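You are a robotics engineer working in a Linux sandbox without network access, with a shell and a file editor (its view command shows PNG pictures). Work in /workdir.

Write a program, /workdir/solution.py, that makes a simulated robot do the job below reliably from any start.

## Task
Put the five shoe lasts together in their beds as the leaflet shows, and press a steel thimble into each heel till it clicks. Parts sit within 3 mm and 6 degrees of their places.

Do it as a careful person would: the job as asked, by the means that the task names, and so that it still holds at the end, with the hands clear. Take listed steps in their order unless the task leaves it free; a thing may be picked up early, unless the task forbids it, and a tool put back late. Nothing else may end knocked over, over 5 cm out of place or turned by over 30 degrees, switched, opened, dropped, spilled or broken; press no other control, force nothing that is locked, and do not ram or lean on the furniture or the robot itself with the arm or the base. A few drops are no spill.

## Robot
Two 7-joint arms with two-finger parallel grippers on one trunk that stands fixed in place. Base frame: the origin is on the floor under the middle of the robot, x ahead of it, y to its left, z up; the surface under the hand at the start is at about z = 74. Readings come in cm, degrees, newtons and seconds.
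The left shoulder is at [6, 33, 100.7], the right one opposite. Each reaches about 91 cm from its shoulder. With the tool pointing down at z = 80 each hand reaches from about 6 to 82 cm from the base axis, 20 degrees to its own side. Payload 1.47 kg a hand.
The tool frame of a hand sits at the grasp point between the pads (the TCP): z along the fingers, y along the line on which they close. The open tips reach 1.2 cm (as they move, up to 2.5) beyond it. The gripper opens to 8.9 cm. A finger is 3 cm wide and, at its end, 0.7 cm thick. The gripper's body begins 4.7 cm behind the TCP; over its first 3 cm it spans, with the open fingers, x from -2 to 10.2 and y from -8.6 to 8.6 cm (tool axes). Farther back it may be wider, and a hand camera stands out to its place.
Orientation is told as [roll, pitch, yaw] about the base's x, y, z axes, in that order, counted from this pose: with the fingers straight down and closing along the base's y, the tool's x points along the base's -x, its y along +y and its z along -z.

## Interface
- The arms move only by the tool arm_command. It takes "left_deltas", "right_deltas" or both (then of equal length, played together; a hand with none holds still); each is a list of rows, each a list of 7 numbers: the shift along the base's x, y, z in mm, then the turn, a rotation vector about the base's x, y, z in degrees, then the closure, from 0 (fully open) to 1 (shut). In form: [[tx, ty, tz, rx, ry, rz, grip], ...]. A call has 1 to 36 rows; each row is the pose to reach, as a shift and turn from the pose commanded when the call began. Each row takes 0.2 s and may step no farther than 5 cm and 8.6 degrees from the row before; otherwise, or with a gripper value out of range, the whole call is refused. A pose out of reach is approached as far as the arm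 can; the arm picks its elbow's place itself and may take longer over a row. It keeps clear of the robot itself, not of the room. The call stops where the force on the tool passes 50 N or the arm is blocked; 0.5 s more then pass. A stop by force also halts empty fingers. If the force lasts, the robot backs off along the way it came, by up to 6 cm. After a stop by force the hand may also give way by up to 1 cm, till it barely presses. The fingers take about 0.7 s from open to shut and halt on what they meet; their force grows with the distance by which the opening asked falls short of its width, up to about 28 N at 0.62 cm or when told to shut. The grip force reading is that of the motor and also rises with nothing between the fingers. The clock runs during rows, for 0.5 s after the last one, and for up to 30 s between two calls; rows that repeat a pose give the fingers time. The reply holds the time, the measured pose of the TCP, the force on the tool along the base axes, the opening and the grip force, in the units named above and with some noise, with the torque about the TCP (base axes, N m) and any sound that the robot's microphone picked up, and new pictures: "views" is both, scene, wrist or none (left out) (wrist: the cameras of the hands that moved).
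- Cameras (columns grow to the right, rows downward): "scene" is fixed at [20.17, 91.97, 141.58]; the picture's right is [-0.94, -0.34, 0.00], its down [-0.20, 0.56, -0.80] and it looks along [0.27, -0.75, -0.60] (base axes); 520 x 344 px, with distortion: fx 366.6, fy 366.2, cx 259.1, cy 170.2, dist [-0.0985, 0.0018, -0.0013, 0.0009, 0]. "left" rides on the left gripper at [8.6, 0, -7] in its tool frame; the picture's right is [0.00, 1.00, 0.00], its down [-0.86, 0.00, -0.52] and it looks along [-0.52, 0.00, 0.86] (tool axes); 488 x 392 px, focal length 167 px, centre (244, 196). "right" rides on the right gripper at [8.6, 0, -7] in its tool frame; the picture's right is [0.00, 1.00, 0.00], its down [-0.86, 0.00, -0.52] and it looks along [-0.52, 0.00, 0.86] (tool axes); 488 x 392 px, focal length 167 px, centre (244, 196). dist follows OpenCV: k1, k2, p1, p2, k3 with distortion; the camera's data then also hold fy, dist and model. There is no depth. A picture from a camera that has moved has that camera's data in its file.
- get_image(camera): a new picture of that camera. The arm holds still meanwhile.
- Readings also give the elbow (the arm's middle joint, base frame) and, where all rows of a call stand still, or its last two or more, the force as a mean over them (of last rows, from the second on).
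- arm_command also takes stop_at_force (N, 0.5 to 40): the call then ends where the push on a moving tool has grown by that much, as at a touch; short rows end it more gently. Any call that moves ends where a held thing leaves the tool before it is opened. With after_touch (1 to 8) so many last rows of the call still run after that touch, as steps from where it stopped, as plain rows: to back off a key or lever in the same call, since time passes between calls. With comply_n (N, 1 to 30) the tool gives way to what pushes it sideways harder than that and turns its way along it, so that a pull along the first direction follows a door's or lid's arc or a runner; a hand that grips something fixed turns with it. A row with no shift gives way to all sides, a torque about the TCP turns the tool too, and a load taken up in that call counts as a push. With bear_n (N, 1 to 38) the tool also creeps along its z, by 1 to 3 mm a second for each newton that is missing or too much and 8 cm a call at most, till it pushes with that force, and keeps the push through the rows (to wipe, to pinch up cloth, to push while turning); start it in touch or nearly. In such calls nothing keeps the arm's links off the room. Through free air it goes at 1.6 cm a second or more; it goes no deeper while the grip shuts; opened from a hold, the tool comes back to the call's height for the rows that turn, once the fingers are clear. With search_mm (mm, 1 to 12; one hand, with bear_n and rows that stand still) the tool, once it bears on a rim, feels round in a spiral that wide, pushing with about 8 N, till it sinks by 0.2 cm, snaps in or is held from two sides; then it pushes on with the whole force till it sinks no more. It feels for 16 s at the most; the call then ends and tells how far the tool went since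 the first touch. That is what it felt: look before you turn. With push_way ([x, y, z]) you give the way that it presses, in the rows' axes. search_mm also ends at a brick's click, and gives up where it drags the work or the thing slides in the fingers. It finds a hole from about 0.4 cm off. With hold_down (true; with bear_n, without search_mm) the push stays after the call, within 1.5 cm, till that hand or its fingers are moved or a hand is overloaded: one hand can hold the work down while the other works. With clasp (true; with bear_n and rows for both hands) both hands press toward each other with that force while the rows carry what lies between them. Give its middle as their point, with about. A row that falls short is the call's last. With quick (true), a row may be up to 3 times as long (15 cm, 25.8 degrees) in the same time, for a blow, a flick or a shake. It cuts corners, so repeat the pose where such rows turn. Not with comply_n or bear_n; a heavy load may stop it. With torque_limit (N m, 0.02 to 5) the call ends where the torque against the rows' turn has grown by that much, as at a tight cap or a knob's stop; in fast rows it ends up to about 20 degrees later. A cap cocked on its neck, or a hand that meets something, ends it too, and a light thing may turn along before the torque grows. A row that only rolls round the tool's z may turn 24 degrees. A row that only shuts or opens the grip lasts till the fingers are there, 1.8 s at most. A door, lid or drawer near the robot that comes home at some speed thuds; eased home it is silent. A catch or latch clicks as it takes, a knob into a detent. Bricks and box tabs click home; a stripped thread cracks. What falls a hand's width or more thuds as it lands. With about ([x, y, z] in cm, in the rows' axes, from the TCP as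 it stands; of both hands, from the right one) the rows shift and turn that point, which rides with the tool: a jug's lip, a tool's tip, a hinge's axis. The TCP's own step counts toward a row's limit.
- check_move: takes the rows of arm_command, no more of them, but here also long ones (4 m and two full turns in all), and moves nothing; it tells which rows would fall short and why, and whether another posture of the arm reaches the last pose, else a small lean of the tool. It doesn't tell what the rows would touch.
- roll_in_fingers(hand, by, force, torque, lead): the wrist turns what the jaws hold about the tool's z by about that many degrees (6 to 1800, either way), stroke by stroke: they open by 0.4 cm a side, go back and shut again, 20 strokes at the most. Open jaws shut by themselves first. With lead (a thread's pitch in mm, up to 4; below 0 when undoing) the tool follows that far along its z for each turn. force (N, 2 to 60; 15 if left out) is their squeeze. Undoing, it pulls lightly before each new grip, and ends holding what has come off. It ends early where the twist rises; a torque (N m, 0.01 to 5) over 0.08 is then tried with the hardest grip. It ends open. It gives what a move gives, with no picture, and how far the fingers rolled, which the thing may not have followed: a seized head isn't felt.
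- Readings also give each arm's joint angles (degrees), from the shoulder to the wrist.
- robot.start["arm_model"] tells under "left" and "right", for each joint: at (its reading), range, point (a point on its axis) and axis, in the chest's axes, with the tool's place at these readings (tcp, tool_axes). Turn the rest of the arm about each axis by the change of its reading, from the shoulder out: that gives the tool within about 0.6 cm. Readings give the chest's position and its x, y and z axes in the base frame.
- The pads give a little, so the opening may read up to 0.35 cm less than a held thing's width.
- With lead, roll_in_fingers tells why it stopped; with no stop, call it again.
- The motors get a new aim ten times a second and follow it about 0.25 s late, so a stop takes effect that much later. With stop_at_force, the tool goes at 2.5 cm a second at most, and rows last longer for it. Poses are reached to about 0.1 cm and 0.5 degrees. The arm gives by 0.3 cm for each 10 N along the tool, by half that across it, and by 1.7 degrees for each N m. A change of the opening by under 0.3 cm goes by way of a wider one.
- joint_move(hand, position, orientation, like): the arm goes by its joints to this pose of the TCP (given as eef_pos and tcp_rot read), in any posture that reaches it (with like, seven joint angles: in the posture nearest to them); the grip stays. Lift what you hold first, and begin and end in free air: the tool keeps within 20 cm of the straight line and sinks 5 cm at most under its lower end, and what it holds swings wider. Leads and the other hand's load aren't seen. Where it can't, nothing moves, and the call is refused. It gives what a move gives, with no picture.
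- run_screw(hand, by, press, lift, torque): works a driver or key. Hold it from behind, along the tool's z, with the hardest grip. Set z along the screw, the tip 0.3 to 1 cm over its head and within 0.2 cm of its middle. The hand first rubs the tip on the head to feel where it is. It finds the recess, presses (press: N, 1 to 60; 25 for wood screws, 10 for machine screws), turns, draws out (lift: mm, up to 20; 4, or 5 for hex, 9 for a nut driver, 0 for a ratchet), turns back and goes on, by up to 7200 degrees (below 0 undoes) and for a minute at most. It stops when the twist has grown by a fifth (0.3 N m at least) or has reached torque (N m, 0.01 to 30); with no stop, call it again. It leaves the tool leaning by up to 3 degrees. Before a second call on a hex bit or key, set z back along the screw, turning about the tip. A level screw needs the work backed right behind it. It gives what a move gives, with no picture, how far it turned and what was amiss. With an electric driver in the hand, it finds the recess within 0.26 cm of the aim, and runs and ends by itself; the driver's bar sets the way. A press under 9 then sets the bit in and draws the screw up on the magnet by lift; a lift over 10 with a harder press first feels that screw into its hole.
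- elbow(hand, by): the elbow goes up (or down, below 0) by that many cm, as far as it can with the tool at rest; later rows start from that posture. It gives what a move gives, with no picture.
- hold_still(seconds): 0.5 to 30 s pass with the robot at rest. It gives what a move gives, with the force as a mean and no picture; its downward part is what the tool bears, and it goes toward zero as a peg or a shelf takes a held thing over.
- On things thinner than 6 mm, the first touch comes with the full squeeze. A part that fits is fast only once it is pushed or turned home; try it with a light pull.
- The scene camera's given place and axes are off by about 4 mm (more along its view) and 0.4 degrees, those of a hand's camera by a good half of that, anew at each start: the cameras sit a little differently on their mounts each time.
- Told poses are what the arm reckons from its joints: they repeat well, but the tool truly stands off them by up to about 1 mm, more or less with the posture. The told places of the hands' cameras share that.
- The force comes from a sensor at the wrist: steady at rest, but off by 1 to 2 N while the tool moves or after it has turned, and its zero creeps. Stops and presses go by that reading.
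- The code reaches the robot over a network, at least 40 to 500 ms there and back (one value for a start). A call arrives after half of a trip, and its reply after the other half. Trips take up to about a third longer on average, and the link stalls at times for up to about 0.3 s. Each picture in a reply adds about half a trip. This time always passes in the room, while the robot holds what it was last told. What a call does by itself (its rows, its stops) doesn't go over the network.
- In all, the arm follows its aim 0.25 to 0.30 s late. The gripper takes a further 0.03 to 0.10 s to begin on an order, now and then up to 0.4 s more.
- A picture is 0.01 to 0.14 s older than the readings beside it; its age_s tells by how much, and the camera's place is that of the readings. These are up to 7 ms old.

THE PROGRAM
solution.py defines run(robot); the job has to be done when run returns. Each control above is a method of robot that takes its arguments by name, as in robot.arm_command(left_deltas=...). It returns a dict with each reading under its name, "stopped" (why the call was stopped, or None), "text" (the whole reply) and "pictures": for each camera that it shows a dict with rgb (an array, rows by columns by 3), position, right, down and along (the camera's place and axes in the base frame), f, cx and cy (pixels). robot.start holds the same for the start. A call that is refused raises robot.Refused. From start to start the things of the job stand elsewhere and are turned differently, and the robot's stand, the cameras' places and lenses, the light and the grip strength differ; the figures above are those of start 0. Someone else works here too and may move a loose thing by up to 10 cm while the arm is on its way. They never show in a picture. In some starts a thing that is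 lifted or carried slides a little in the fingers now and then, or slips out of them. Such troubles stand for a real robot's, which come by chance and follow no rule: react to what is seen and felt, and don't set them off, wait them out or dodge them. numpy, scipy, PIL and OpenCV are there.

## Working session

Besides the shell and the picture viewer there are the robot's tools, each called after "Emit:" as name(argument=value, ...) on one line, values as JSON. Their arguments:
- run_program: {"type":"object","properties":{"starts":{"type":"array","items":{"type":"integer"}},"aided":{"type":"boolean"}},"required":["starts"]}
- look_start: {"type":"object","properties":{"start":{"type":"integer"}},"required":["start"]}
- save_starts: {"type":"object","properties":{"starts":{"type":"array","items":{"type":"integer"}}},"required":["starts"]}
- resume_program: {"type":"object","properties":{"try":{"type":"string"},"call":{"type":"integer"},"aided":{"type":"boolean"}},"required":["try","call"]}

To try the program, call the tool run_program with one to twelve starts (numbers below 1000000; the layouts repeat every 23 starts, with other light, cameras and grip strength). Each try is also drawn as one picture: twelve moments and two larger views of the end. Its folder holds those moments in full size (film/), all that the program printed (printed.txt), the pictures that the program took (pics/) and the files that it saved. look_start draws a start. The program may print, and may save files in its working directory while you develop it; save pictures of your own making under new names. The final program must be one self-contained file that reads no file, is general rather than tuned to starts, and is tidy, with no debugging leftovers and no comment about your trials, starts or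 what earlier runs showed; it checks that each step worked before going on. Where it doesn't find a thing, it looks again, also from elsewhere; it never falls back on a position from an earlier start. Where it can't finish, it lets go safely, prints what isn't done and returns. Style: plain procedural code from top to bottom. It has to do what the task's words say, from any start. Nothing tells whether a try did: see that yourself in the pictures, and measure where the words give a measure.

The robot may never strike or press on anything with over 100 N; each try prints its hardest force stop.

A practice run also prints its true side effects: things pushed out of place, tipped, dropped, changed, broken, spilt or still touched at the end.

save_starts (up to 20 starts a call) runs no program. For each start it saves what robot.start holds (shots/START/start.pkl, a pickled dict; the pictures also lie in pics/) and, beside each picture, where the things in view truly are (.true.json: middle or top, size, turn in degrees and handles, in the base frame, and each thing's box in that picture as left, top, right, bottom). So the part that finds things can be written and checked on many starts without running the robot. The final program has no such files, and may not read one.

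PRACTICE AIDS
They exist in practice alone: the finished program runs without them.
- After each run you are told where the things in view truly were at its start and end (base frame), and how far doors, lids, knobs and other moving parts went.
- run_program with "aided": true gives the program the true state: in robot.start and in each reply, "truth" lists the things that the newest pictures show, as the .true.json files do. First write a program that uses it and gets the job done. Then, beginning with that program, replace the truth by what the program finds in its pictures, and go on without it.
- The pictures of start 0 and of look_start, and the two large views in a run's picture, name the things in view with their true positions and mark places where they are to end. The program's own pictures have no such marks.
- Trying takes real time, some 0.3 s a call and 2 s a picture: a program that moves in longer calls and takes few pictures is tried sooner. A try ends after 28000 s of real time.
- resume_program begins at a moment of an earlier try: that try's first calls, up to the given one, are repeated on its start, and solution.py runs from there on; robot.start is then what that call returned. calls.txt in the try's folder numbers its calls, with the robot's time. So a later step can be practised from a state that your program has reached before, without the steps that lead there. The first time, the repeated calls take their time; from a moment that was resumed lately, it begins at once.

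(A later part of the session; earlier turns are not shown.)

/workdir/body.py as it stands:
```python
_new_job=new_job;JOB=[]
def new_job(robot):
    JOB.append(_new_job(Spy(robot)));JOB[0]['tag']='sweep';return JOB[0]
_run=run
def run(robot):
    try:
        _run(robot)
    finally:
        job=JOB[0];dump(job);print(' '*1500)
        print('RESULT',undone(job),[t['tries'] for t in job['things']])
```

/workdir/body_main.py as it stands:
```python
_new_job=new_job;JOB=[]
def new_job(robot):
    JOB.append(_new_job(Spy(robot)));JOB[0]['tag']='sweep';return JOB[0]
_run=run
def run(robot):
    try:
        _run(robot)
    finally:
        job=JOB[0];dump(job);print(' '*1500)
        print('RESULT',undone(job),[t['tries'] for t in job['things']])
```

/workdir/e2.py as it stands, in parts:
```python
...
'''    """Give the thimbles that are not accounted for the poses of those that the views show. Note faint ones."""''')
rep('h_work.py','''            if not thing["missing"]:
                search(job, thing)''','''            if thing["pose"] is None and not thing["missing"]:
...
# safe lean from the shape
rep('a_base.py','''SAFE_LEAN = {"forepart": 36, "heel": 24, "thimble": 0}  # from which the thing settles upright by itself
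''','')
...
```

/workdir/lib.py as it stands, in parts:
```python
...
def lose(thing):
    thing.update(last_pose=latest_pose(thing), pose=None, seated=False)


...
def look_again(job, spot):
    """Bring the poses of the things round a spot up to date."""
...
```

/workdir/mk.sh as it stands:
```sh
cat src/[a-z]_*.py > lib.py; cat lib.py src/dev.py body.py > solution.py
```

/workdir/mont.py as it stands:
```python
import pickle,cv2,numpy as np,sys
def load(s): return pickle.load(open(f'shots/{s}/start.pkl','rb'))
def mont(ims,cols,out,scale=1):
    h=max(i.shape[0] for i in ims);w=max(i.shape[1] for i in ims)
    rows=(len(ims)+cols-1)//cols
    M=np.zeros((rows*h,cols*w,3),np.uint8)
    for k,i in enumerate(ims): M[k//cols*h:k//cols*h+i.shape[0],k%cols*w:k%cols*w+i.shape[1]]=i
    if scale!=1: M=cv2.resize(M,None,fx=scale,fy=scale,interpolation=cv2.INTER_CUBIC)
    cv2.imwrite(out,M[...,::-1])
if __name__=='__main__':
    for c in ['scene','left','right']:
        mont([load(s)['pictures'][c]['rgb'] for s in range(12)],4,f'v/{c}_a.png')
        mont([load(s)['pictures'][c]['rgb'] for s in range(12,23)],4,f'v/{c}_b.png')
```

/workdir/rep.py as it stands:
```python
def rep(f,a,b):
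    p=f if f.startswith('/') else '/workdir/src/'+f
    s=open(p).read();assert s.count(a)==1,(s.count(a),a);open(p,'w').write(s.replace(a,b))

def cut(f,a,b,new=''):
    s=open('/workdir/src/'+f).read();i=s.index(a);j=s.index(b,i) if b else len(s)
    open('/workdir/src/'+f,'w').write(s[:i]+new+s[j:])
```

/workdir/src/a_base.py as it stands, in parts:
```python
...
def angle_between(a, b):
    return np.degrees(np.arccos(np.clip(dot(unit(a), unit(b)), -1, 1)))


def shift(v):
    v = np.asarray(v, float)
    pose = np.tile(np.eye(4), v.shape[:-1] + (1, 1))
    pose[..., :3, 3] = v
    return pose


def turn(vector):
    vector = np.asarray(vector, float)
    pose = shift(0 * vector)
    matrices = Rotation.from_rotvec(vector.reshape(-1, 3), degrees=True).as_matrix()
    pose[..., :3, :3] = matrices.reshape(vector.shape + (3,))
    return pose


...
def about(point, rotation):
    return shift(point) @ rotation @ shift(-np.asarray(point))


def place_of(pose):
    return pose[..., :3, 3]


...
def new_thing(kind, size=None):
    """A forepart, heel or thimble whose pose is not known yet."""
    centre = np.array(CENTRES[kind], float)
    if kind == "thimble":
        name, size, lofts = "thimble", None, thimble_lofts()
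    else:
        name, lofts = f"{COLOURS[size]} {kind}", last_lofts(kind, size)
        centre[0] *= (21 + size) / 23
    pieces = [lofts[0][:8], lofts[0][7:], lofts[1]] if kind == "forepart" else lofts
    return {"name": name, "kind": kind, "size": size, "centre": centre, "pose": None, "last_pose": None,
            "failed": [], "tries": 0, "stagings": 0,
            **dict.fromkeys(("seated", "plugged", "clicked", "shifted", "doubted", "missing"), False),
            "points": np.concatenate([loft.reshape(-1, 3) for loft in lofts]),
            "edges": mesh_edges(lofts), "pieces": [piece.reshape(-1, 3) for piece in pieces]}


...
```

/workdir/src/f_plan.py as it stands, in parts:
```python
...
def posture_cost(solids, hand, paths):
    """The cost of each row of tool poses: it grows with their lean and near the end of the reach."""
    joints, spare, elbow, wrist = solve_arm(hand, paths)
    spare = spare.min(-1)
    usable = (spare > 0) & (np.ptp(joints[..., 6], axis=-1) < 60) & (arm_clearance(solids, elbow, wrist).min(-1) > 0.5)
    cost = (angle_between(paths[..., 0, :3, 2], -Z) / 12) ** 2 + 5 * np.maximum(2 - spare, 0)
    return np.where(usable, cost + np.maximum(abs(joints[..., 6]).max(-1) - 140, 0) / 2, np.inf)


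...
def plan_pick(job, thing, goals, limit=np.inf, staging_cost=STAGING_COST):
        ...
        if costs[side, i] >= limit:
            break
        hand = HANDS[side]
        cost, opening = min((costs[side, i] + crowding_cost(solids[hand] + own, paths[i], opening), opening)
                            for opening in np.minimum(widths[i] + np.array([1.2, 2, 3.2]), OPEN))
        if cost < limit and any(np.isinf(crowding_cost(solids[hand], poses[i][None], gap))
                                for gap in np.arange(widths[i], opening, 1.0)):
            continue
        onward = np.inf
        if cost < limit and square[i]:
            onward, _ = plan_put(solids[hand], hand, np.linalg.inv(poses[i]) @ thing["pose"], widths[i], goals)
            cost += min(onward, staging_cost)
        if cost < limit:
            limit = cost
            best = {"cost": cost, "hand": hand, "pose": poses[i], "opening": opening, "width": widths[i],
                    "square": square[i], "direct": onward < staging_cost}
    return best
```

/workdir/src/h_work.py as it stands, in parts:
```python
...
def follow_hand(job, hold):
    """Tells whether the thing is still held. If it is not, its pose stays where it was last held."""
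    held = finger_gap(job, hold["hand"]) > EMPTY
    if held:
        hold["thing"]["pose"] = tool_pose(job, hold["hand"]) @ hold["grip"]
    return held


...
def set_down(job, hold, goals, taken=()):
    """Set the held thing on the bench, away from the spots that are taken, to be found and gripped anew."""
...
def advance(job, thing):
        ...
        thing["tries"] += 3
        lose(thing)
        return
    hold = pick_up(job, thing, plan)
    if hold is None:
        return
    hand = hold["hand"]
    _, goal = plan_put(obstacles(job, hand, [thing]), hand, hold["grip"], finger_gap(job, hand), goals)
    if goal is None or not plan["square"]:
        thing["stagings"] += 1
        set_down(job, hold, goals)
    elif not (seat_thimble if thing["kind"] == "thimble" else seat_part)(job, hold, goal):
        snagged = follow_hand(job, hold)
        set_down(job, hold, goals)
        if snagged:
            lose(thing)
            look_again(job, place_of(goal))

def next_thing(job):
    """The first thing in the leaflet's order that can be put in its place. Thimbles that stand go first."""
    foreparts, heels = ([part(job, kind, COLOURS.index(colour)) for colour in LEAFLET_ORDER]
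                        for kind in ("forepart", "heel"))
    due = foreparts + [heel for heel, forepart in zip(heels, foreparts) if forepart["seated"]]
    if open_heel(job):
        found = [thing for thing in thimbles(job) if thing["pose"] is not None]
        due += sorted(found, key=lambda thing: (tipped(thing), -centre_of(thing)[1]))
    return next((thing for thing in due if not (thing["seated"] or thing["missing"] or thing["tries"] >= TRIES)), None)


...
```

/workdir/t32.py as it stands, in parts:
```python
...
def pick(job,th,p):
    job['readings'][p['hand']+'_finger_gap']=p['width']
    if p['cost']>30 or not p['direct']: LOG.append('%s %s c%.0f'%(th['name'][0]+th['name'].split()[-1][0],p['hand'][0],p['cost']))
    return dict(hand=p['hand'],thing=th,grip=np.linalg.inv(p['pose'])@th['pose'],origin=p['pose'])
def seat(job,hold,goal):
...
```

```bash
cd /workdir; cat off.py; grep -n "plan red forepart" -A8 runs/028_start8/printed.txt | head -24; sed -n '/plan thimble 123/,/plan thimble 35.58/p;/cost.: 123.81/,/cost.: 35.58/p' runs/028_start12/printed.txt | grep -v "^thimble -\|^thimble 0.0\|^seat" | cut -c1-170 | head -70
```

```text
"""offline helpers"""
import pickle,numpy as np,cv2,os,time
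os.system('sh mk.sh')
from lib import *
from mont import mont
np.set_printoptions(precision=2,suppress=True,linewidth=200)
class Fake:
    def __init__(s,st): s.start=st
def load_run(d,only=None):
    s=int(d.split('start')[-1])%23
    job=new_job(Fake(pickle.load(open(f'shots/{s}/start.pkl','rb'))))
    job.update(pickle.load(open(f'runs/{d}/job.pkl','rb')))
    views=[]
    for n,S in enumerate(pickle.load(open(f'runs/{d}/shots.pkl','rb'))):
        job['readings'][S['hand']+'_finger_gap']=S['gap']
        if only is not None and n>26 and n not in only: views.append(dict(tag=S['tag'],truth=S['truth'],n=n,call=S['call'],name=S.get('name'),pose=S.get('pose')));continue
        if S['picture']['rgb'].ndim<3: S['picture']['rgb']=cv2.imdecode(S['picture']['rgb'],1)
        v=make_view(job,S['hand'],S['picture']);v.update(tag=S['tag'],truth=S['truth'],n=n,call=S['call'],name=S.get('name'),pose=S.get('pose'));views.append(v)
    return job,views
def truths(views):
    T={}
    for v in views:
        for t in v['truth'] or []: T[t['name'],tuple(np.round(t['centre']))]=t
    return list(T.values())
def u8(im): return np.clip(im,0,255).astype(np.uint8)
RUNS=['007_start%d'%s for s in (0,3,5,16,21,11)]
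def true_pose(thing,t):
    P=turn((t['yaw']+90)*Z);pts=thing['points'];c=(pts.min(0)+pts.max(0))/2
    p=np.array(t['centre'])-apply(P,c);p[2]=t['foot_top_z'][0]
    return shift(p)@P
def draw(v,things,scale=3,im=None):
    im=cv2.resize(u8(v['image']) if im is None else im,None,fx=scale,fy=scale,interpolation=cv2.INTER_CUBIC)
    for th,pose in things:
        for p in contour(v,th,pose)[1]:
            if abs(p).max()<2000: cv2.circle(im,tuple(np.round((p+.5)*scale-.5).astype(int)),0 if scale<3 else 1,(255,0,255),-1)
    return im
import lib;lib.say=lib.report=lambda *a:None
def state_at(d,n):
    """job as it was (roughly) at shot n, from the reported poses"""
    job,V=load_run(d,range(n-12,n+12))
    k=next(v['n'] for v in V if v['tag']!='sweep')
    S=V[2:k]
    job['leaflet']=find_leaflet(job,S)
    for th in job['things']:
        if th['kind']!='thimble': th['pose']=find_part(job,th,S)
    job['clutter']=find_clutter(job,S);find_thimbles(job,S)
    for v in V[k:n+1]:
        for th in job['things']:
            if th['name']==v['name']!='thimble' and v['pose'] is not None:
                th['pose']=v['pose'];th['seated']=bool(in_its_place(job,th,v['pose']))
    return job,V
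def topmap(job,marks=(),name='v/a.png'):
    pts=bench_points(job,0.125,TABLE+1.4)
    room=ball_clearance(obstacles(job,None)[1:],pts[:,:,None],0)
    im=np.dstack([u8((room>0)*(130+room*40))]*3).copy()
    for m in marks:
        c=(np.array(m[:2])-pts[0,0,:2])/0.125
        cv2.circle(im,(int(c[1]),int(c[0])),6,(255,0,0),-1)
    im=im[::-1,::-1].copy();cv2.imwrite(name,im[...,::-1]);print('corner',pts[0,0],pts[-1,-1])
import json,glob
def load_pics(d,lo=0,hi=10**9,near=None,dist=14,gap=OPEN):
    s=int(d.split('start')[-1])%23
    job=new_job(Fake(pickle.load(open(f'shots/{s}/start.pkl','rb'))))
    job.update(pickle.load(open(f'runs/{d}/job.pkl','rb')));V=[]
    for f in sorted(glob.glob(f'runs/{d}/pics/*.json'),key=lambda f:int(f.split('/')[-1].split('_')[0])):
        n,hand=f.split('/')[-1][:-5].split('_');n=int(n)
        if not lo<=n<=hi or hand not in HANDS: continue
        p=json.load(open(f))
        if 'position' not in p: continue
        o,a=np.array(p['position']),np.array(p['along'])
        if near is not None and norm((o+a*(75-o[2])/a[2])[:2]-near)>dist: continue
        p['rgb']=cv2.imread(f[:-5]+'.png')[...,::-1];job['readings'][hand+'_finger_gap']=gap
        v=make_view(job,hand,p);v['n']=n;V.append(v)
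    return job,V
82:plan red forepart {'cost': 23.0, 'hand': 'left', 'opening': 7.94, 'width': 4.74, 'square': 'True', 'direct': 'True'} [-0. -0. -1.] [ 0.96 -0.27  0.  ]
83-check red forepart 0.99 [-0.02  0.    0.01]
84-   [148] shot 54 hover red forepart [47.62 37.57 76.7 ] tilt 0.0
85-gap 4.9 4.9
86-hold 0.89 [-0.05 -0.03 -0.09] [-0.07  1.52 -0.06] 4.9
87-   [154] shot 56 held red forepart [47.61 37.68 79.28] tilt 1.4
88-staging 23.03 (array([41.56, 33.93, 74.  ]), array([-0., -0., -1.]))
89-hold 0.84 [ 0.02  0.   -0.01] [ 0.08 -0.35  0.06] 4.82
90-   [156] shot 57 held red forepart [46.07 33.86 83.7 ] tilt 0.4
--
94:plan red forepart {'cost': 23.0, 'hand': 'left', 'opening': 7.94, 'width': 4.74, 'square': 'True', 'direct': 'True'} [ 0. -0. -1.] [1. 0. 0.]
95-check red forepart 0.97 [-0.01  0.02  0.01]
96-   [164] shot 59 hover red forepart [46.17 33.98 76.71] tilt 0.0
97-gap 4.82 4.82
98-hold 0.91 [-0.   -0.13 -0.06] [0.03 1.74 0.17] 4.82
99-   [170] shot 61 held red forepart [46.17 34.05 79.28] tilt 1.6
100-staging 23.02 (array([41.56, 33.93, 74.  ]), array([-0., -0., -1.]))
101-hold 0.86 [ 0.02 -0.   -0.02] [ 0.03 -0.47  0.08] 4.82
102-   [172] shot 62 held red forepart [46.14 33.92 83.76] tilt 0.5
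--
106:plan red forepart {'cost': 23.0, 'hand': 'left', 'opening': 7.94, 'width': 4.74, 'square': 'True', 'direct': 'True'} [-0. -0. -1.] [ 1. -0.  0.]
107-check red forepart 0.96 [-0.03  0.01  0.  ]
108-   [180] shot 64 hover red forepart [46.04 33.87 76.71] tilt 0.0
109-gap 4.82 4.82
plan thimble {'cost': 123.81, 'hand': 'left', 'opening': 4.0, 'width': 2.8, 'square': 'False', 'direct': 'False'} [ 0.54  0.46 -0.7 ] [0.46 0.54 0.7 ]
ends [0.54 0.53]
check thimble 0.54 [-0.04 -0.08  0.  ]
   [481] shot 150 hover thimble [81.19 19.31 74.71] tilt 85.4
gap 2.83 2.83
hold 0.4 [0.66 0.   0.71] [0. 0. 0.] 2.83
   [487] shot 152 held thimble [81.65 20.16 77.22] tilt 85.2
staging 39.27 (array([49.52, 22.04, 74.8 ]), array([0.91, 0.41, 0.  ]))
hold 0.49 [-0.38  0.   -0.35] [ 0. -0.  0.] 2.81
   [490] shot 153 held thimble [48.06 21.94 81.99] tilt 90.0
  [492] stop: [[48.08, 21.4, 77.55]] in row 13 (left hand): the force on the tool changed by as much as was asked; the 
thimble 0.19 0.46126235 [0.44 0.51] [48.16 21.17 74.72] [-0.89 -0.45  0.08]
thimble 0.19 0.4276193 [0.45 0.53] [48.12 21.19 74.72] [-0.9  -0.43  0.08]
plan thimble {'cost': 33.41, 'hand': 'right', 'opening': 4.8, 'width': 1.6, 'square': 'False', 'direct': 'False'} [ 0.64  0.31 -0.71] [0.64 0.31 0.71]
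ends [0.64 0.56]
check thimble 0.64 [0.12 0.05 0.  ]
   [542] shot 173 hover thimble [48.35 21.23 74.71] tilt 85.4
gap 1.6 1.6
hold 0.59 [0.03 0.   0.03] [ 0. -0. -0.] 1.6
   [548] shot 175 held thimble [48.36 21.29 77.24] tilt 85.4
staging 11.35 (array([ 55.65, -26.57,  74.  ]), array([-0., -0., -1.]))
ROUTE 1.0 [46.58 20.36 79.53] [ 54.14 -28.08  84.59]
  [550] heard thud
LOST thimble [ 54.15 -28.15 100.61]
  [551] stop: [[54.13, -28.11, 100.53]] (right hand): the held thing left the tool; the commanded pose is now the measured
thimble 0.16 0.8696425 [0.37 0.42] [ 54.43 -28.22  74.72] [-0.43 -0.9   0.08]
thimble 0.11 0.35360005 [0.35 0.38] [47.95 59.18 74.72] [ 0.07 -0.99  0.08]
thimble 0.22 0.9587735 [0.5 0.5] [ 54.69 -28.37  74.72] [-0.43 -0.9   0.08]
plan thimble {'cost': 35.58, 'hand': 'right', 'opening': 4.8, 'width': 1.6, 'square': 'False', 'direct': 'False'} [ 0.21  0.45 -0.87] [-0.37 -0.78 -0.5 ]
```

```bash
cd /workdir; cat > /tmp/p.py <<'E'
from rep import *
rep('f_plan.py','''+ 5 * np.maximum(2 - spare, 0)''','''+ 7 * np.maximum(2 - spare, 0) ** 2''')
rep('f_plan.py','''        onward = np.inf
''','''        onward, style = np.inf, (hand, round(widths[i], 1), round(angle_between(poses[i, :3, 2], -Z)))
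''')
rep('f_plan.py','''            cost += min(onward, staging_cost)
''','''            onward += 25 * thing["futile"].count(style)
            cost += min(onward, staging_cost)
''')
rep('f_plan.py','''"direct": onward < staging_cost}''','''"direct": onward < staging_cost, "style": style}''')
rep('a_base.py','''"failed": [], "tries"''','''"failed": [], "futile": [], "tries"''')
cut('h_work.py','''    if goal is None or not plan["square"]:''','''

def next_thing''','''    staging = goal is None or not plan["square"]
    if not staging and (seat_thimble if thing["kind"] == "thimble" else seat_part)(job, hold, goal):
        return
    still_held = follow_hand(job, hold)
    thing["stagings"] += staging
    thing["futile"] += [plan["style"]] * (still_held and plan["direct"])
    set_down(job, hold, goals)
    if still_held and not staging:
        lose(thing)
        look_again(job, place_of(goal))
''')
rep('h_work.py','''    thing["futile"] += [plan["style"]] * (still_held and plan["direct"])
''','''    if still_held and plan["direct"]:
        thing["futile"].append(plan["style"])
''')
E
PYTHONPATH=. python3 /tmp/p.py; sed -n '/^def advance/,/^def next_thing/p' src/h_work.py
python3 - <<'E'
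s=open('t32.py').read()
s=s.replace("grip=np.linalg.inv(p['pose'])@th['pose'],","grip=np.linalg.inv(p['pose'])@about(place_of(p['pose']),turn(RNG.normal(0,1,3)*(th['kind']!='thimble')))@shift(RNG.normal(0,.08,3))@th['pose'],")
s=s.replace("=p['width']\n","=p['width']+RNG.normal(0,.1)*(th['kind']!='thimble')\n").replace("LOG=[]","LOG=[];RNG=np.random.default_rng(1)")
open('t32.py','w').write(s)
E
(timeout 560 python3 t32.py "range(0,400,2)" > /tmp/f0.txt &  sleep 3; timeout 560 python3 t32.py "range(1,400,2)" > /tmp/f1.txt; wait); cat /tmp/f0.txt /tmp/f1.txt | wc -l;  cat /tmp/f0.txt /tmp/f1.txt | grep "FAIL\|ROOM\|NOPLAN\|NOSTAGE"; cat /tmp/f0.txt /tmp/f1.txt | awk '{n=gsub(/>/,">"); if(n>3)print}'
```

```text
def advance(job, thing):
    """Bring a thing one move nearer to its place: into it, or to where it can be gripped better."""
    if thing["kind"] == "forepart" and joined(job, thing):
        shift_last(job, other_half(job, thing))
        return
    goals = goals_of(job, thing)
    plan = plan_pick(job, thing, goals, staging_cost=STAGING_COST * min(1 + thing["stagings"], 3))
    hampered = plan is None or plan["cost"] > 75 + 50 * tipped(thing) or (thing["tries"] > 4 and not plan["direct"])
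    if hampered and make_room(job, thing, goals):
        return
    if plan is None:
        say("NO PLAN", thing["name"])
        thing["tries"] += 3
        lose(thing)
        return
    hold = pick_up(job, thing, plan)
    if hold is None:
        return
    hand = hold["hand"]
    _, goal = plan_put(obstacles(job, hand, [thing]), hand, hold["grip"], finger_gap(job, hand), goals)
    staging = goal is None or not plan["square"]
    if not staging and (seat_thimble if thing["kind"] == "thimble" else seat_part)(job, hold, goal):
        return
    still_held = follow_hand(job, hold)
    thing["stagings"] += staging
    if still_held and plan["direct"]:
        thing["futile"].append(plan["style"])
    set_down(job, hold, goals)
    if still_held and not staging:
        lose(thing)
        look_again(job, place_of(goal))


def next_thing(job):
128
44 21 [67.6  8. ] ok 7 rf l c1 >(59,-17) ROOM; of l c121 >(66,48); bh r c47 >(50,-17);
28 5 [67.6  8. ] ok 77 rf l c35 >(50,30); oh r c48 >(50,-26); tt r c121 >(66,-20); tt r c36 >(57,-24);
34 11 [62.6  8. ] ok 8 of l c57 >(64,52); yf l c50 >(64,52); oh l c49 >(56,40); yh r c35 >(46,-18); rh r c45 >(56,-24);
70 1 [62.6 -7. ] ok 6 yf l c61 >(63,36); rf l c35 >(56,22); bf l c36 >(56,22); >(69,-44);
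74 5 [67.6  8. ] ok 72 rf l c35 >(50,30); oh r c41 >(50,28); gh r c82 >(50,28); tt r c121 >(66,-20); tt r c36 >(57,-24);
90 21 [67.6  8. ] ok 9 of l c70 >(62,38); yf l c60 >(56,52); rf l c35 >(62,36); oh r c44 >(53,-10); bh r c47 >(51,-18);
120 5 [67.6  8. ] ok 73 rf l c35 >(50,36); bf l c33 oh r c48 >(50,-26); gh r c82 >(76,-20); tt r c121 >(66,-20); tt r c36 >(57,-24);
136 21 [67.6  8. ] ok 9 of l c121 >(65,36); yf l c57 >(65,36); rf l c35 >(53,-18); bh r c47 >(50,-17);
5 5 [67.6  8. ] ok 68 rf l c35 >(50,30); oh r c48 >(50,-26); gh r c82 >(50,28); tt r c121 >(66,-20); tt r c36 >(57,-24);
21 21 [67.6  8. ] ok 8 of l c121 >(62,38); yf l c60 >(56,52); rf l c35 >(50,-18); bh r c47 >(50,-17);
51 5 [67.6  8. ] ok 63 rf l c35 >(50,-18); >(56,-29); oh r c48 >(50,-12); gh r c82 >(50,-12); tt r c121 >(66,-20); tt r c36 >(57,-24);
67 21 [67.6  8. ] ok 8 of l c87 >(57,32); yf l c60 >(56,52); rf l c35 >(53,-11); bh r c47 >(50,-17);
93 1 [62.6 -7. ] ok 9 yf l c61 >(63,36); rf l c35 >(52,22); bf l c38 >(52,22); rh r c48 >(56,-38);
97 5 [67.6  8. ] ok 67 rf l c35 >(50,30); oh r c41 >(50,-26); gh r c82 >(50,28); tt r c121 >(66,-20); tt r c36 >(57,-24);
113 21 [67.6  8. ] ok 7 of l c121 >(60,34); yf l c43 >(56,52); rf l c35 >(57,32); bh r c47 >(50,-17);
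139 1 [62.6 -7. ] ok 9 yf l c62 >(63,36); rf l c35 >(52,25); bf l c36 >(52,25); rh r c38 >(56,-38);
```

```bash
cd /workdir; sed -i "s/' '\*1500/' '*2500/" body_main.py; cp body_main.py body.py; sh mk.sh; python3 -c "import solution"; df -h . | tail -1
```

```text
/dev/vda        252G  8.7G   73G  11% /
```

Emit:
run_program(starts=[54,27,30,32,33,36,40,42])

```text
start 54: the program ran to its end; ended at 865 s after 495 calls; force stops 0; side effects: none; picture: runs/029_start54/film.png
truly, at the start (base frame, cm): yellow last forepart middle [61.3, 36.2, 76.7], turned 92.0 degrees; yellow last heel middle [69.3, -20.3, 76.8], turned -102.0 degrees; green last forepart middle [64.8, 54.7, 76.7], turned 5.0 degrees; green last heel middle [61.2, -31.0, 76.8], turned 48.0 degrees; orange last forepart middle [48.7, 52.0, 76.7], turned -63.0 degrees; orange last heel middle [71.4, -29.3, 76.8], turned 53.0 degrees; blue last forepart middle [78.9, 44.0, 76.7], turned -76.0 degrees; blue last heel middle [56.7, -19.6, 76.8], turned -115.0 degrees; red last forepart middle [47.7, 37.5, 76.7], turned -106.0 degrees; red last heel middle [46.4, -19.1, 76.8], turned 149.0 degrees; steel thimble middle [47.3, 23.8, 75.4], turned -16.0 degrees; steel thimble middle [50.6, 30.6, 75.4], turned -45.0 degrees; steel thimble middle [75.0, 22.3, 75.4], turned 148.0 degrees; steel thimble middle [43.0, 23.8, 75.4], turned -37.0 degrees; steel thimble middle [50.7, -10.2, 75.4], turned -30.0 degrees; thimble block middle [47.5, 8.0, 74.8], turned -90.0 degrees
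truly, at the end (base frame, cm): green last heel middle [59.3, 15.4, 78.0], turned -89.0 degrees; orange last heel middle [59.4, 8.1, 78.0], turned -90.0 degrees; blue last forepart middle [67.3, 0.6, 77.9], turned -89.0 degrees; blue last heel middle [59.6, 0.6, 78.0], turned -90.0 degrees; red last forepart middle [67.7, -6.8, 77.9], turned -90.0 degrees; red last heel middle [59.6, -6.7, 78.0], turned -90.0 degrees; steel thimble middle [58.7, -6.8, 79.7], turned -44.0 degrees
                                                                                                                                                                                                                                                                                                                                                                                                                                                                                                                                                                                                                                                                                                                                                                                                                                                                                                                                                                                                                                                                                                                                                                                                                                                                                                                                                                                                                                                                                                                                                                                                                                                                                                                                                                                                                                                                                                                                                                                        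                                                                                                                                                                                                                                                                                                                                                                                                                                                                                                                                                   
RESULT [] [2, 1, 1, 1, 2, 2, 1, 1, 1, 1, 3, 1, 1, 1, 1]

start 27: the program ran to its end; ended at 674 s after 420 calls; force stops 0; side effects: none; picture: runs/029_start27/film.png
truly, at the start (base frame, cm): yellow last forepart middle [60.7, 42.4, 76.7], turned 163.0 degrees; yellow last heel middle [56.8, -23.4, 76.8], turned -100.0 degrees; green last forepart middle [37.6, 32.4, 76.7], turned 168.0 degrees; green last heel middle [70.8, -29.2, 76.8], turned 101.0 degrees; orange last forepart middle [48.4, 41.6, 76.7], turned -131.0 degrees; orange last heel middle [55.2, -36.0, 76.8], turned -34.0 degrees; blue last forepart middle [65.2, 28.1, 76.7], turned -82.0 degrees; blue last heel middle [73.4, 7.2, 76.8], turned 85.0 degrees; red last forepart middle [50.3, 30.1, 76.7], turned -80.0 degrees; red last heel middle [39.4, -22.4, 76.8], turned -49.0 degrees; steel thimble middle [37.4, -8.0, 75.4], turned -79.0 degrees; steel thimble middle [49.6, -19.6, 75.4], turned -71.0 degrees; steel thimble middle [48.3, -27.8, 75.4], turned 38.0 degrees; steel thimble middle [56.4, -28.8, 75.4], turned 158.0 degrees; steel thimble middle [68.2, -19.1, 75.4], turned 160.0 degrees; leaflet middle [89.5, 7.1, 87.3], turned -93.0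 degrees
truly, at the end (base frame, cm): yellow last forepart middle [60.9, 17.8, 77.9], turned -90.0 degrees; yellow last heel middle [54.1, 17.8, 78.0], turned -90.0 degrees; green last forepart middle [61.4, 10.4, 77.9], turned -90.0 degrees; green last heel middle [54.4, 10.6, 78.0], turned -90.0 degrees; orange last forepart middle [61.8, 3.0, 77.9], turned -90.0 degrees; orange last heel middle [54.4, 3.1, 78.0], turned -90.0 degrees; blue last forepart middle [62.2, -4.3, 77.9], turned -90.0 degrees; blue last heel middle [54.4, -4.3, 78.0], turned -90.0 degrees; red last forepart middle [62.8, -11.8, 77.9], turned -90.0 degrees; red last heel middle [54.7, -11.7, 78.0], turned -91.0 degrees; steel thimble middle [53.8, 17.7, 79.7], turned 171.0 degrees; steel thimble middle [53.8, 3.0, 79.7], turned 153.0 degrees; steel thimble middle [53.6, -4.4, 79.7], turned -104.0 degrees; steel thimble middle [53.7, -11.8, 79.7], turned -97.0 degrees; steel thimble middle [53.9, 10.5, 79.7], turned -139.0 degrees
truly, parts that move: pink box inner wall turns from 90 (shut) to 0 (open) degrees: 0 at the start, 0 to 0 on the way, 0 at the end
                                                                                                                                                                                                                                                                                                                                                                                                                                                                                                                                                                                                                                                                                                                                                                                                                                                                                                                                                                                                                                                                                                                                                                                                                                                                                     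                                                                                                                                                                                                                                                                                                                                                                                                                                                                                                                                                                                                                                                                                                                                                                                                                                                                                                                                                                                                                                                                                                                                                                                                                                                      
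RESULT [] [1, 1, 1, 1, 2, 1, 1, 1, 1, 1, 1, 1, 1, 1, 1]

start 30: the program ran to its end; ended at 713 s after 438 calls; force stops 0; side effects: none; picture: runs/029_start30/film.png
truly, at the start (base frame, cm): yellow last forepart middle [72.6, 46.0, 76.7], turned 15.0 degrees; yellow last heel middle [72.3, -11.5, 76.8], turned 180.0 degrees; green last forepart middle [42.9, 30.7, 76.7], turned -138.0 degrees; green last heel middle [68.3, -23.9, 76.8], turned 75.0 degrees; orange last forepart middle [42.6, 44.5, 76.7], turned -121.0 degrees; orange last heel middle [73.6, 2.2, 76.8], turned -69.0 degrees; blue last forepart middle [56.1, 33.6, 76.7], turned -86.0 degrees; blue last heel middle [42.1, -17.5, 76.8], turned -5.0 degrees; red last forepart middle [56.2, 46.8, 76.7], turned -83.0 degrees; red last heel middle [53.2, -29.4, 76.8], turned 146.0 degrees; steel thimble middle [74.6, 28.3, 75.4], turned -135.0 degrees; steel thimble middle [37.6, 11.0, 75.4], turned 39.0 degrees; steel thimble middle [44.3, -10.2, 75.4], turned 0.0 degrees; steel thimble middle [40.4, -7.4, 75.4], turned 175.0 degrees; steel thimble middle [65.5, -14.5, 75.4], turned -158.0 degrees; thimble block middle [42.5, 8.0, 74.8], turned -90.0 degrees
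truly, at the end (base frame, cm): yellow last forepart middle [61.0, 22.8, 77.9], turned -90.0 degrees; yellow last heel middle [54.2, 22.8, 78.0], turned -90.0 degrees; green last forepart middle [61.4, 15.4, 77.9], turned -90.0 degrees; green last heel middle [54.3, 15.5, 78.0], turned -90.0 degrees; orange last forepart middle [61.8, 8.0, 77.9], turned -90.0 degrees; orange last heel middle [54.4, 8.1, 78.0], turned -90.0 degrees; blue last forepart middle [62.3, 0.6, 77.9], turned -90.0 degrees; blue last heel middle [54.6, 0.7, 78.0], turned -90.0 degrees; red last forepart middle [62.7, -6.8, 77.9], turned -90.0 degrees; red last heel middle [54.5, -6.7, 78.0], turned -90.0 degrees; steel thimble middle [53.9, 22.7, 79.7], turned -15.0 degrees; steel thimble middle [53.8, 15.4, 79.7], turned 6.0 degrees; steel thimble middle [53.8, 0.6, 79.7], turned -178.0 degrees; steel thimble middle [53.7, 8.0, 79.7], turned -110.0 degrees; steel thimble middle [53.6, -6.8, 79.7], turned -105.0 degrees
                                                                                                                                                                                                                                                                                                                                                                                                                                                                                                                                                                                                                                                                                                                                                                                                                                                                                                                                                                                                                                                                                                                                                                                                                                                                                                                                                                                                                                           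                                                                                                                                                                                                                                                                                                                                                                                                                                                                                                                                                                                                                                                                                                                                                                                                                                                                                                                                                                                                                                                                                                
RESULT [] [1, 1, 1, 1, 1, 3, 1, 1, 1, 1, 1, 1, 1, 1, 1]

start 32: the program ran to its end; ended at 862 s after 445 calls; force stops 0; side effects: none; picture: runs/029_start32/film.png
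truly, at the start (base frame, cm): yellow last forepart middle [73.5, 49.5, 76.7], turned -14.0 degrees; yellow last heel middle [73.8, -25.2, 76.8], turned -97.0 degrees; green last forepart middle [49.3, 30.8, 76.7], turned 136.0 degrees; green last heel middle [41.8, -15.6, 76.8], turned 26.0 degrees; orange last forepart middle [47.2, 48.0, 76.7], turned 47.0 degrees; orange last heel middle [64.0, -21.4, 76.8], turned 88.0 degrees; blue last forepart middle [74.8, 3.2, 76.7], turned -171.0 degrees; blue last heel middle [73.0, -33.8, 76.8], turned 27.0 degrees; red last forepart middle [64.4, 33.9, 76.7], turned -44.0 degrees; red last heel middle [50.8, -23.0, 76.8], turned -119.0 degrees; steel thimble middle [41.2, 22.7, 75.4], turned -118.0 degrees; steel thimble middle [35.8, -2.6, 75.4], turned -160.0 degrees; steel thimble middle [69.4, 25.3, 75.4], turned 11.0 degrees; steel thimble middle [41.9, -22.2, 75.4], turned -109.0 degrees; steel thimble middle [47.1, 15.1, 75.4], turned -116.0 degrees; thimble block middle [42.5, 3.0, 74.8], turned -90.0 degrees
truly, at the end (base frame, cm): yellow last forepart middle [60.8, 17.8, 77.9], turned -90.0 degrees; yellow last heel middle [54.0, 17.9, 78.0], turned -90.0 degrees; green last forepart middle [61.3, 10.4, 77.9], turned -90.0 degrees; green last heel middle [54.3, 10.4, 78.0], turned -90.0 degrees; orange last forepart middle [61.9, 3.0, 77.9], turned -90.0 degrees; orange last heel middle [54.5, 3.1, 78.0], turned -90.0 degrees; blue last forepart middle [62.3, -4.4, 77.9], turned -90.0 degrees; blue last heel middle [54.4, -4.3, 78.0], turned -91.0 degrees; red last forepart middle [62.7, -11.8, 77.9], turned -90.0 degrees; red last heel middle [54.5, -11.8, 78.0], turned -89.0 degrees; steel thimble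 middle [53.8, 3.0, 79.7], turned 39.0 degrees; steel thimble middle [53.6, -11.9, 79.7], turned -73.0 degrees; steel thimble middle [53.7, -4.4, 79.7], turned -96.0 degrees; steel thimble middle [53.7, 10.3, 79.7], turned 17.0 degrees
                                                                                                                                                                                                                                                                                                                                                                                                                                                                                                                                                                                                                                                                                                                                                                                                                                                                                                                                                                                                                                                                                                                                                                                                                                                                                                                                                                                                                                                                                                                                                                                                                                                                                                                                                                                                                                                                                                                                                                                                                                                                                                                                                                                                                                                    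                                                                                                                                                                                                                                                                                       
RESULT [] [1, 1, 1, 1, 1, 1, 1, 1, 1, 1, 1, 1, 3, 1, 1]

start 33: the program ran to its end; ended at 636 s after 405 calls; force stops 0; side effects: none; picture: runs/029_start33/film.png
truly, at the start (base frame, cm): yellow last forepart middle [73.2, 38.5, 76.7], turned -91.0 degrees; yellow last heel middle [53.4, -23.9, 76.8], turned -100.0 degrees; green last forepart middle [49.6, 29.2, 76.7], turned -116.0 degrees; green last heel middle [71.9, -14.2, 76.8], turned -87.0 degrees; orange last forepart middle [60.8, 52.9, 76.7], turned -83.0 degrees; orange last heel middle [75.0, -28.7, 76.8], turned -119.0 degrees; blue last forepart middle [61.5, 29.3, 76.7], turned 166.0 degrees; blue last heel middle [40.2, -25.9, 76.8], turned -4.0 degrees; red last forepart middle [43.9, 38.6, 76.7], turned -86.0 degrees; red last heel middle [57.4, -35.5, 76.8], turned 102.0 degrees; steel thimble middle [73.3, 18.7, 75.4], turned 13.0 degrees; steel thimble middle [36.9, 6.8, 75.4], turned 165.0 degrees; steel thimble middle [36.2, 25.4, 75.4], turned 173.0 degrees; steel thimble middle [38.2, -18.3, 75.4], turned -172.0 degrees; steel thimble middle [45.4, -28.0, 75.4], turned 110.0 degrees; thimble block middle [42.5, 3.0, 74.8], turned -90.0 degrees
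truly, at the end (base frame, cm): yellow last forepart middle [60.8, 17.9, 77.9], turned -90.0 degrees; yellow last heel middle [54.0, 18.0, 78.0], turned -91.0 degrees; green last forepart middle [61.4, 10.5, 77.9], turned -90.0 degrees; green last heel middle [54.2, 10.5, 78.0], turned -90.0 degrees; orange last forepart middle [61.8, 3.0, 77.9], turned -90.0 degrees; orange last heel middle [54.4, 3.0, 78.0], turned -90.0 degrees; blue last forepart middle [62.2, -4.3, 77.9], turned -90.0 degrees; blue last heel middle [54.5, -4.2, 78.0], turned -90.0 degrees; red last forepart middle [62.8, -11.8, 77.9], turned -90.0 degrees; red last heel middle [54.7, -11.6, 78.0], turned -90.0 degrees; steel thimble middle [53.7, 10.4, 79.7], turned -116.0 degrees; steel thimble middle [53.8, 2.9, 79.7], turned 90.0 degrees; steel thimble middle [53.7, -4.3, 79.7], turned 62.0 degrees; steel thimble middle [53.8, -11.7, 79.7], turned 10.0 degrees
                                                                                                                                                                                                                                                                                                                                                                                                                                                                                                                                                                                                                                                                                                                                                                                                                                                                                                                                                                                                                                                                                                                                                                                                                                                                                                                                                                                                                                                                                                       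                                                                                                                                                                                                                                                                                                                                                                                                                                                                                                                                                                                                                                                                                                                                                                                                                                                                                                                                                                                                                                    
RESULT [] [1, 1, 1, 1, 1, 1, 1, 1, 1, 1, 1, 1, 1, 1, 1]

start 36: the program ran to its end; ended at 747 s after 423 calls; force stops 0; side effects: none; picture: runs/029_start36/film.png
truly, at the start (base frame, cm): yellow last forepart middle [62.2, 31.1, 76.7], turned 85.0 degrees; yellow last heel middle [47.6, -33.4, 76.8], turned -165.0 degrees; green last forepart middle [41.3, 17.7, 76.7], turned 121.0 degrees; green last heel middle [80.3, -38.0, 76.8], turned -74.0 degrees; orange last forepart middle [51.1, 31.8, 76.7], turned 171.0 degrees; orange last heel middle [69.6, -26.4, 76.8], turned -113.0 degrees; blue last forepart middle [77.1, 25.9, 76.7], turned 35.0 degrees; blue last heel middle [42.3, -21.0, 76.8], turned 63.0 degrees; red last forepart middle [38.3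, 31.4, 76.7], turned 48.0 degrees; red last heel middle [59.2, -29.1, 76.8], turned -76.0 degrees; steel thimble middle [60.4, 21.9, 75.4], turned -79.0 degrees; steel thimble middle [70.1, -5.3, 75.4], turned -137.0 degrees; steel thimble middle [69.2, 10.8, 75.4], turned -147.0 degrees; steel thimble middle [41.5, -27.2, 75.4], turned -173.0 degrees; steel thimble middle [38.0, 8.9, 75.4], turned -12.0 degrees; thimble block middle [42.5, -2.0, 74.8], turned -90.0 degrees
truly, at the end (base frame, cm): yellow last forepart middle [60.9, 12.8, 77.9], turned -90.0 degrees; yellow last heel middle [54.1, 12.9, 78.0], turned -90.0 degrees; green last forepart middle [61.3, 5.4, 77.9], turned -90.0 degrees; green last heel middle [54.2, 5.5, 78.0], turned -90.0 degrees; orange last forepart middle [61.9, -2.0, 77.9], turned -90.0 degrees; orange last heel middle [54.5, -1.8, 78.0], turned -90.0 degrees; blue last forepart middle [62.3, -9.4, 77.9], turned -90.0 degrees; blue last heel middle [54.6, -9.3, 78.0], turned -90.0 degrees; red last forepart middle [62.9, -16.8, 77.9], turned -90.0 degrees; red last heel middle [54.8, -16.7, 78.0], turned -90.0 degrees; steel thimble middle [53.8, 12.8, 79.7], turned -22.0 degrees; steel thimble middle [53.8, -9.4, 79.7], turned 16.0 degrees; steel thimble middle [53.7, 5.4, 79.7], turned -166.0 degrees; steel thimble middle [53.9, -16.8, 79.7], turned 108.0 degrees; steel thimble middle [53.8, -1.9, 79.7], turned -65.0 degrees
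                                                                                                                                                                                                                                                                                                                                                                                                                                                                                                                                                                                                                                                                                                                                                                                                                                                                                                                                                                                                                                                                                                                                                                                                                                                                                                                                                                                                                                                                                                                                                                                                                                                                                                                                                                                                                                                                                                                                                                                                                                                                                                                                                                                                                                                                                                                                                                                                                                                                                                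                                           
RESULT [] [1, 1, 1, 2, 1, 1, 1, 1, 1, 1, 1, 1, 1, 1, 1]

start 40: the program ran to its end; ended at 824 s after 422 calls; force stops 0; side effects: none; picture: runs/029_start40/film.png
truly, at the start (base frame, cm): yellow last forepart middle [45.0, 30.8, 76.7], turned 161.0 degrees; yellow last heel middle [63.5, -39.6, 76.8], turned 91.0 degrees; green last forepart middle [55.9, 27.6, 76.7], turned 8.0 degrees; green last heel middle [60.2, -25.9, 76.8], turned -148.0 degrees; orange last forepart middle [53.5, 43.5, 76.7], turned 103.0 degrees; orange last heel middle [73.9, -31.7, 76.8], turned -50.0 degrees; blue last forepart middle [65.1, 27.0, 76.7], turned 160.0 degrees; blue last heel middle [46.6, -21.0, 76.8], turned -159.0 degrees; red last forepart middle [77.4, 39.2, 76.7], turned -135.0 degrees; red last heel middle [46.4, -35.6, 76.8], turned -43.0 degrees; steel thimble middle [74.4, -1.4, 75.4], turned 12.0 degrees; steel thimble middle [49.8, 15.1, 75.4], turned 64.0 degrees; steel thimble middle [78.3, -12.6, 75.4], turned -40.0 degrees; steel thimble middle [42.0, -14.0, 75.4], turned -19.0 degrees; steel thimble middle [77.2, -7.0, 75.4], turned -8.0 degrees; thimble block middle [47.5, -2.0, 74.8], turned -90.0 degrees
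truly, at the end (base frame, cm): yellow last forepart middle [66.0, 12.8, 77.9], turned -90.0 degrees; yellow last heel middle [59.2, 12.9, 78.0], turned -90.0 degrees; green last forepart middle [66.2, 5.4, 77.9], turned -90.0 degrees; green last heel middle [59.1, 5.5, 78.0], turned -90.0 degrees; orange last forepart middle [66.9, -2.0, 77.9], turned -90.0 degrees; orange last heel middle [59.4, -1.9, 78.0], turned -90.0 degrees; blue last forepart middle [67.4, -9.4, 77.9], turned -90.0 degrees; blue last heel middle [59.6, -9.2, 78.0], turned -90.0 degrees; red last forepart middle [67.8, -16.7, 77.9], turned -90.0 degrees; red last heel middle [59.7, -16.7, 78.0], turned -90.0 degrees; steel thimble middle [58.6, 5.4, 79.7], turned -133.0 degrees; steel thimble middle [58.8, 12.8, 79.7], turned 68.0 degrees; steel thimble middle [58.8, -9.3, 79.7], turned 79.0 degrees; steel thimble middle [58.7, -16.8, 79.7], turned 76.0 degrees; steel thimble middle [58.8, -2.0, 79.7], turned 60.0 degrees
                                                                                                                                                                                                                                                                                                                                                                                                                                                                                                                                                                                                                                                                                                                                                                                                                                                                                                                                                                                                                                                                                                                                                                                                                                                                                                                                                                                                                                         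                                                                                                                                                                                                                                                                                                                                                                                                                                                                                                                                                                                                                                                                                                                                                                                                                                                                                                                                                                                                                                                                                                  
RESULT [] [1, 1, 1, 1, 1, 1, 1, 1, 2, 1, 1, 1, 1, 1, 1]

start 42: the program ran to its end; ended at 810 s after 510 calls; force stops 0; side effects: none; picture: runs/029_start42/film.png
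truly, at the start (base frame, cm): yellow last forepart middle [60.4, 43.2, 76.7], turned 89.0 degrees; yellow last heel middle [60.4, -30.0, 76.8], turned -40.0 degrees; green last forepart middle [29.3, 23.1, 76.7], turned 18.0 degrees; green last heel middle [69.6, -24.6, 76.8], turned -72.0 degrees; orange last forepart middle [34.7, 38.4, 76.7], turned 38.0 degrees; orange last heel middle [34.1, -43.7, 76.8], turned 138.0 degrees; blue last forepart middle [54.4, 21.6, 76.7], turned -24.0 degrees; blue last heel middle [32.2, -27.0, 76.8], turned 28.0 degrees; red last forepart middle [41.9, 25.1, 76.7], turned -113.0 degrees; red last heel middle [54.7, -47.3, 76.8], turned 89.0 degrees; steel thimble middle [42.2, 13.3, 75.4], turned -121.0 degrees; steel thimble middle [37.4, -15.3, 75.4], turned 15.0 degrees; steel thimble middle [31.1, 10.2, 75.4], turned 15.0 degrees; steel thimble middle [45.9, -30.8, 75.4], turned 171.0 degrees; steel thimble middle [41.3, -29.9, 75.4], turned -13.0 degrees; thimble block middle [32.5, -7.0, 74.8], turned -90.0 degrees
truly, at the end (base frame, cm): yellow last forepart middle [50.8, 7.8, 77.9], turned -90.0 degrees; yellow last heel middle [44.0, 7.8, 78.0], turned -90.0 degrees; green last forepart middle [51.3, 0.4, 77.9], turned -90.0 degrees; green last heel middle [44.2, 0.4, 78.0], turned -90.0 degrees; orange last forepart middle [51.8, -7.0, 77.9], turned -89.0 degrees; orange last heel middle [44.4, -7.0, 78.0], turned -89.0 degrees; blue last forepart middle [52.2, -14.4, 77.9], turned -90.0 degrees; blue last heel middle [44.5, -14.3, 78.0], turned -90.0 degrees; red last forepart middle [52.8, -21.8, 77.9], turned -91.0 degrees; red last heel middle [44.7, -21.6, 78.0], turned -91.0 degrees; steel thimble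 middle [43.6, 7.7, 79.7], turned 75.0 degrees; steel thimble middle [43.8, -7.1, 79.7], turned 135.0 degrees; steel thimble middle [43.7, 0.3, 79.7], turned -90.0 degrees; steel thimble middle [43.8, -21.7, 79.7], turned 14.0 degrees; steel thimble middle [43.7, -14.4, 79.7], turned 153.0 degrees; cream jar middle [34.5, 49.5, 75.5], turned -90.0 degrees
                                                                                                                                                                                                                                                                                                                                                                                                                                                                                                                                                                                                                                                                                                                                                                                                                                                                                                                                                                                                                                                                                                                                                                                                                                                                                                                                                                                                                                                                                                                                                                                                                                                                                                                                                                                                                                                                                                                                                                                                                                                                                                                          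                                                                                                                                                                                                                                                                                                                                                                                                                 
RESULT [] [1, 1, 1, 1, 4, 1, 1, 1, 3, 1, 1, 1, 1, 1, 1]
```

```bash
cd /workdir; cat > an.sh <<'E'
#!/bin/sh
# anomalies only
for d in runs/$1_start*; do echo "== $d"; awk '/^plan /{p=substr($0,1,60)} /^(NO |PICK|LOST|MOVED|NEIGH|ROUTE|ROOM|BLOCKED|GUESS|REFUSED|Not done|Trace)|heard [^s]|left the tool|blocked|^lead [a-z]* \[ ?-?0\.[0-9]|^press [123]/{ if(p!=""){print p;p=""}; print "    " substr($0,1,130)}' $d/printed.txt | grep -v "REFUSED" | sed "s/{'cost': //; s/'hand': //" | head -${2:-30}; done
E
chmod +x an.sh; ./an.sh 029
```

```text
== runs/029_start27
plan red forepart 18.05, 'left', 'opening':
      [126] stop: [[47.38, 29.86, 83.73]] (left hand): the held thing left the tool; the commanded pose is now the measured 
    LOST red forepart [47.4  29.87 83.76]
== runs/029_start30
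plan yellow heel 4.3, 'left', 'opening': 7.
    NO HOVER True
== runs/029_start32
plan blue forepart 26.38, 'left', 'opening'
plan thimble 0.0, 'left', 'opening': 4.8, '
    PICK FAILED None None
plan thimble 1.39, 'right', 'opening': 4.8,
    ROUTE 1.0 [46.88 14.98 80.83] [53.94 10.24 88.64]
    ROUTE 1.0 [46.87 15.   83.88] [53.94 10.24 88.64]
plan thimble 34.68, 'left', 'opening': 4.8,
== runs/029_start33
== runs/029_start36
== runs/029_start40
plan red forepart 12.62, 'left', 'opening':
plan blue heel 4.07, 'right', 'opening': 7.
    NO HOVER True
== runs/029_start42
plan red forepart 23.06, 'right', 'opening'
    ROUTE 0.95 [ 34.97 -32.98 114.63] [32.25 21.23 82.85]
    ROUTE 1.0 [36.01 23.31 79.93] [ 52.04 -21.75  85.59]
    ROUTE 1.0 [36.03 23.32 82.91] [ 52.04 -21.75  85.59]
    ROUTE 1.0 [35.97 23.33 85.89] [ 52.04 -21.75  85.59]
    ROUTE 1.0 [36.01 23.35 88.89] [ 67.83 -40.76  84.39]
    ROUTE 1.0 [35.94 23.33 91.88] [ 67.83 -40.76  84.39]
    ROUTE 1.0 [36.02 23.29 94.95] [ 67.83 -40.76  84.39]
    ROUTE 1.0 [35.99 23.37 97.93] [ 67.83 -40.76  84.39]
    ROUTE 1.0 [ 35.92  23.33 100.94] [ 67.83 -40.76  84.39]
    ROUTE 1.0 [ 35.97  23.33 103.88] [ 67.83 -40.76  84.39]
    ROUTE 1.0 [ 36.    23.35 106.9 ] [31.76 21.66 84.39]
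    ROUTE 1.0 [ 36.    23.33 109.91] [31.76 21.66 84.39]
    ROUTE 1.0 [ 36.    23.31 112.89] [31.76 21.66 84.39]
    ROUTE 1.0 [ 35.96  23.33 115.93] [31.76 21.66 84.39]
    ROUTE 1.0 [ 35.93  23.29 117.77] [31.76 21.66 84.39]
    ROUTE 1.0 [ 35.87  23.21 119.19] [31.76 21.66 84.39]
    ROUTE 1.0 [ 35.9   23.08 119.12] [ 68.99 -10.72  84.39]
    ROUTE 0.59 [ 35.92  23.07 119.9 ] [ 68.99 -10.72  84.39]
plan red forepart 0.0, 'right', 'opening': 
    PICK FAILED stopped in row 3 (right hand): the force on the tool changed by as much as was asked; the commanded pose now lies on t
plan blue heel 13.69, 'right', 'opening': 7
    PICK FAILED stopped in row 2 (right hand): the force on the tool changed by as much as was asked; the commanded pose now lies on t
plan thimble 1.39, 'left', 'opening': 4.8, 
    ROUTE 0.87 [ 37.15 -15.2   80.81] [43.92 -7.19 88.54]
== runs/029_start54
plan thimble 1.31, 'left', 'opening': 3.6, 
    PICK FAILED None None
```

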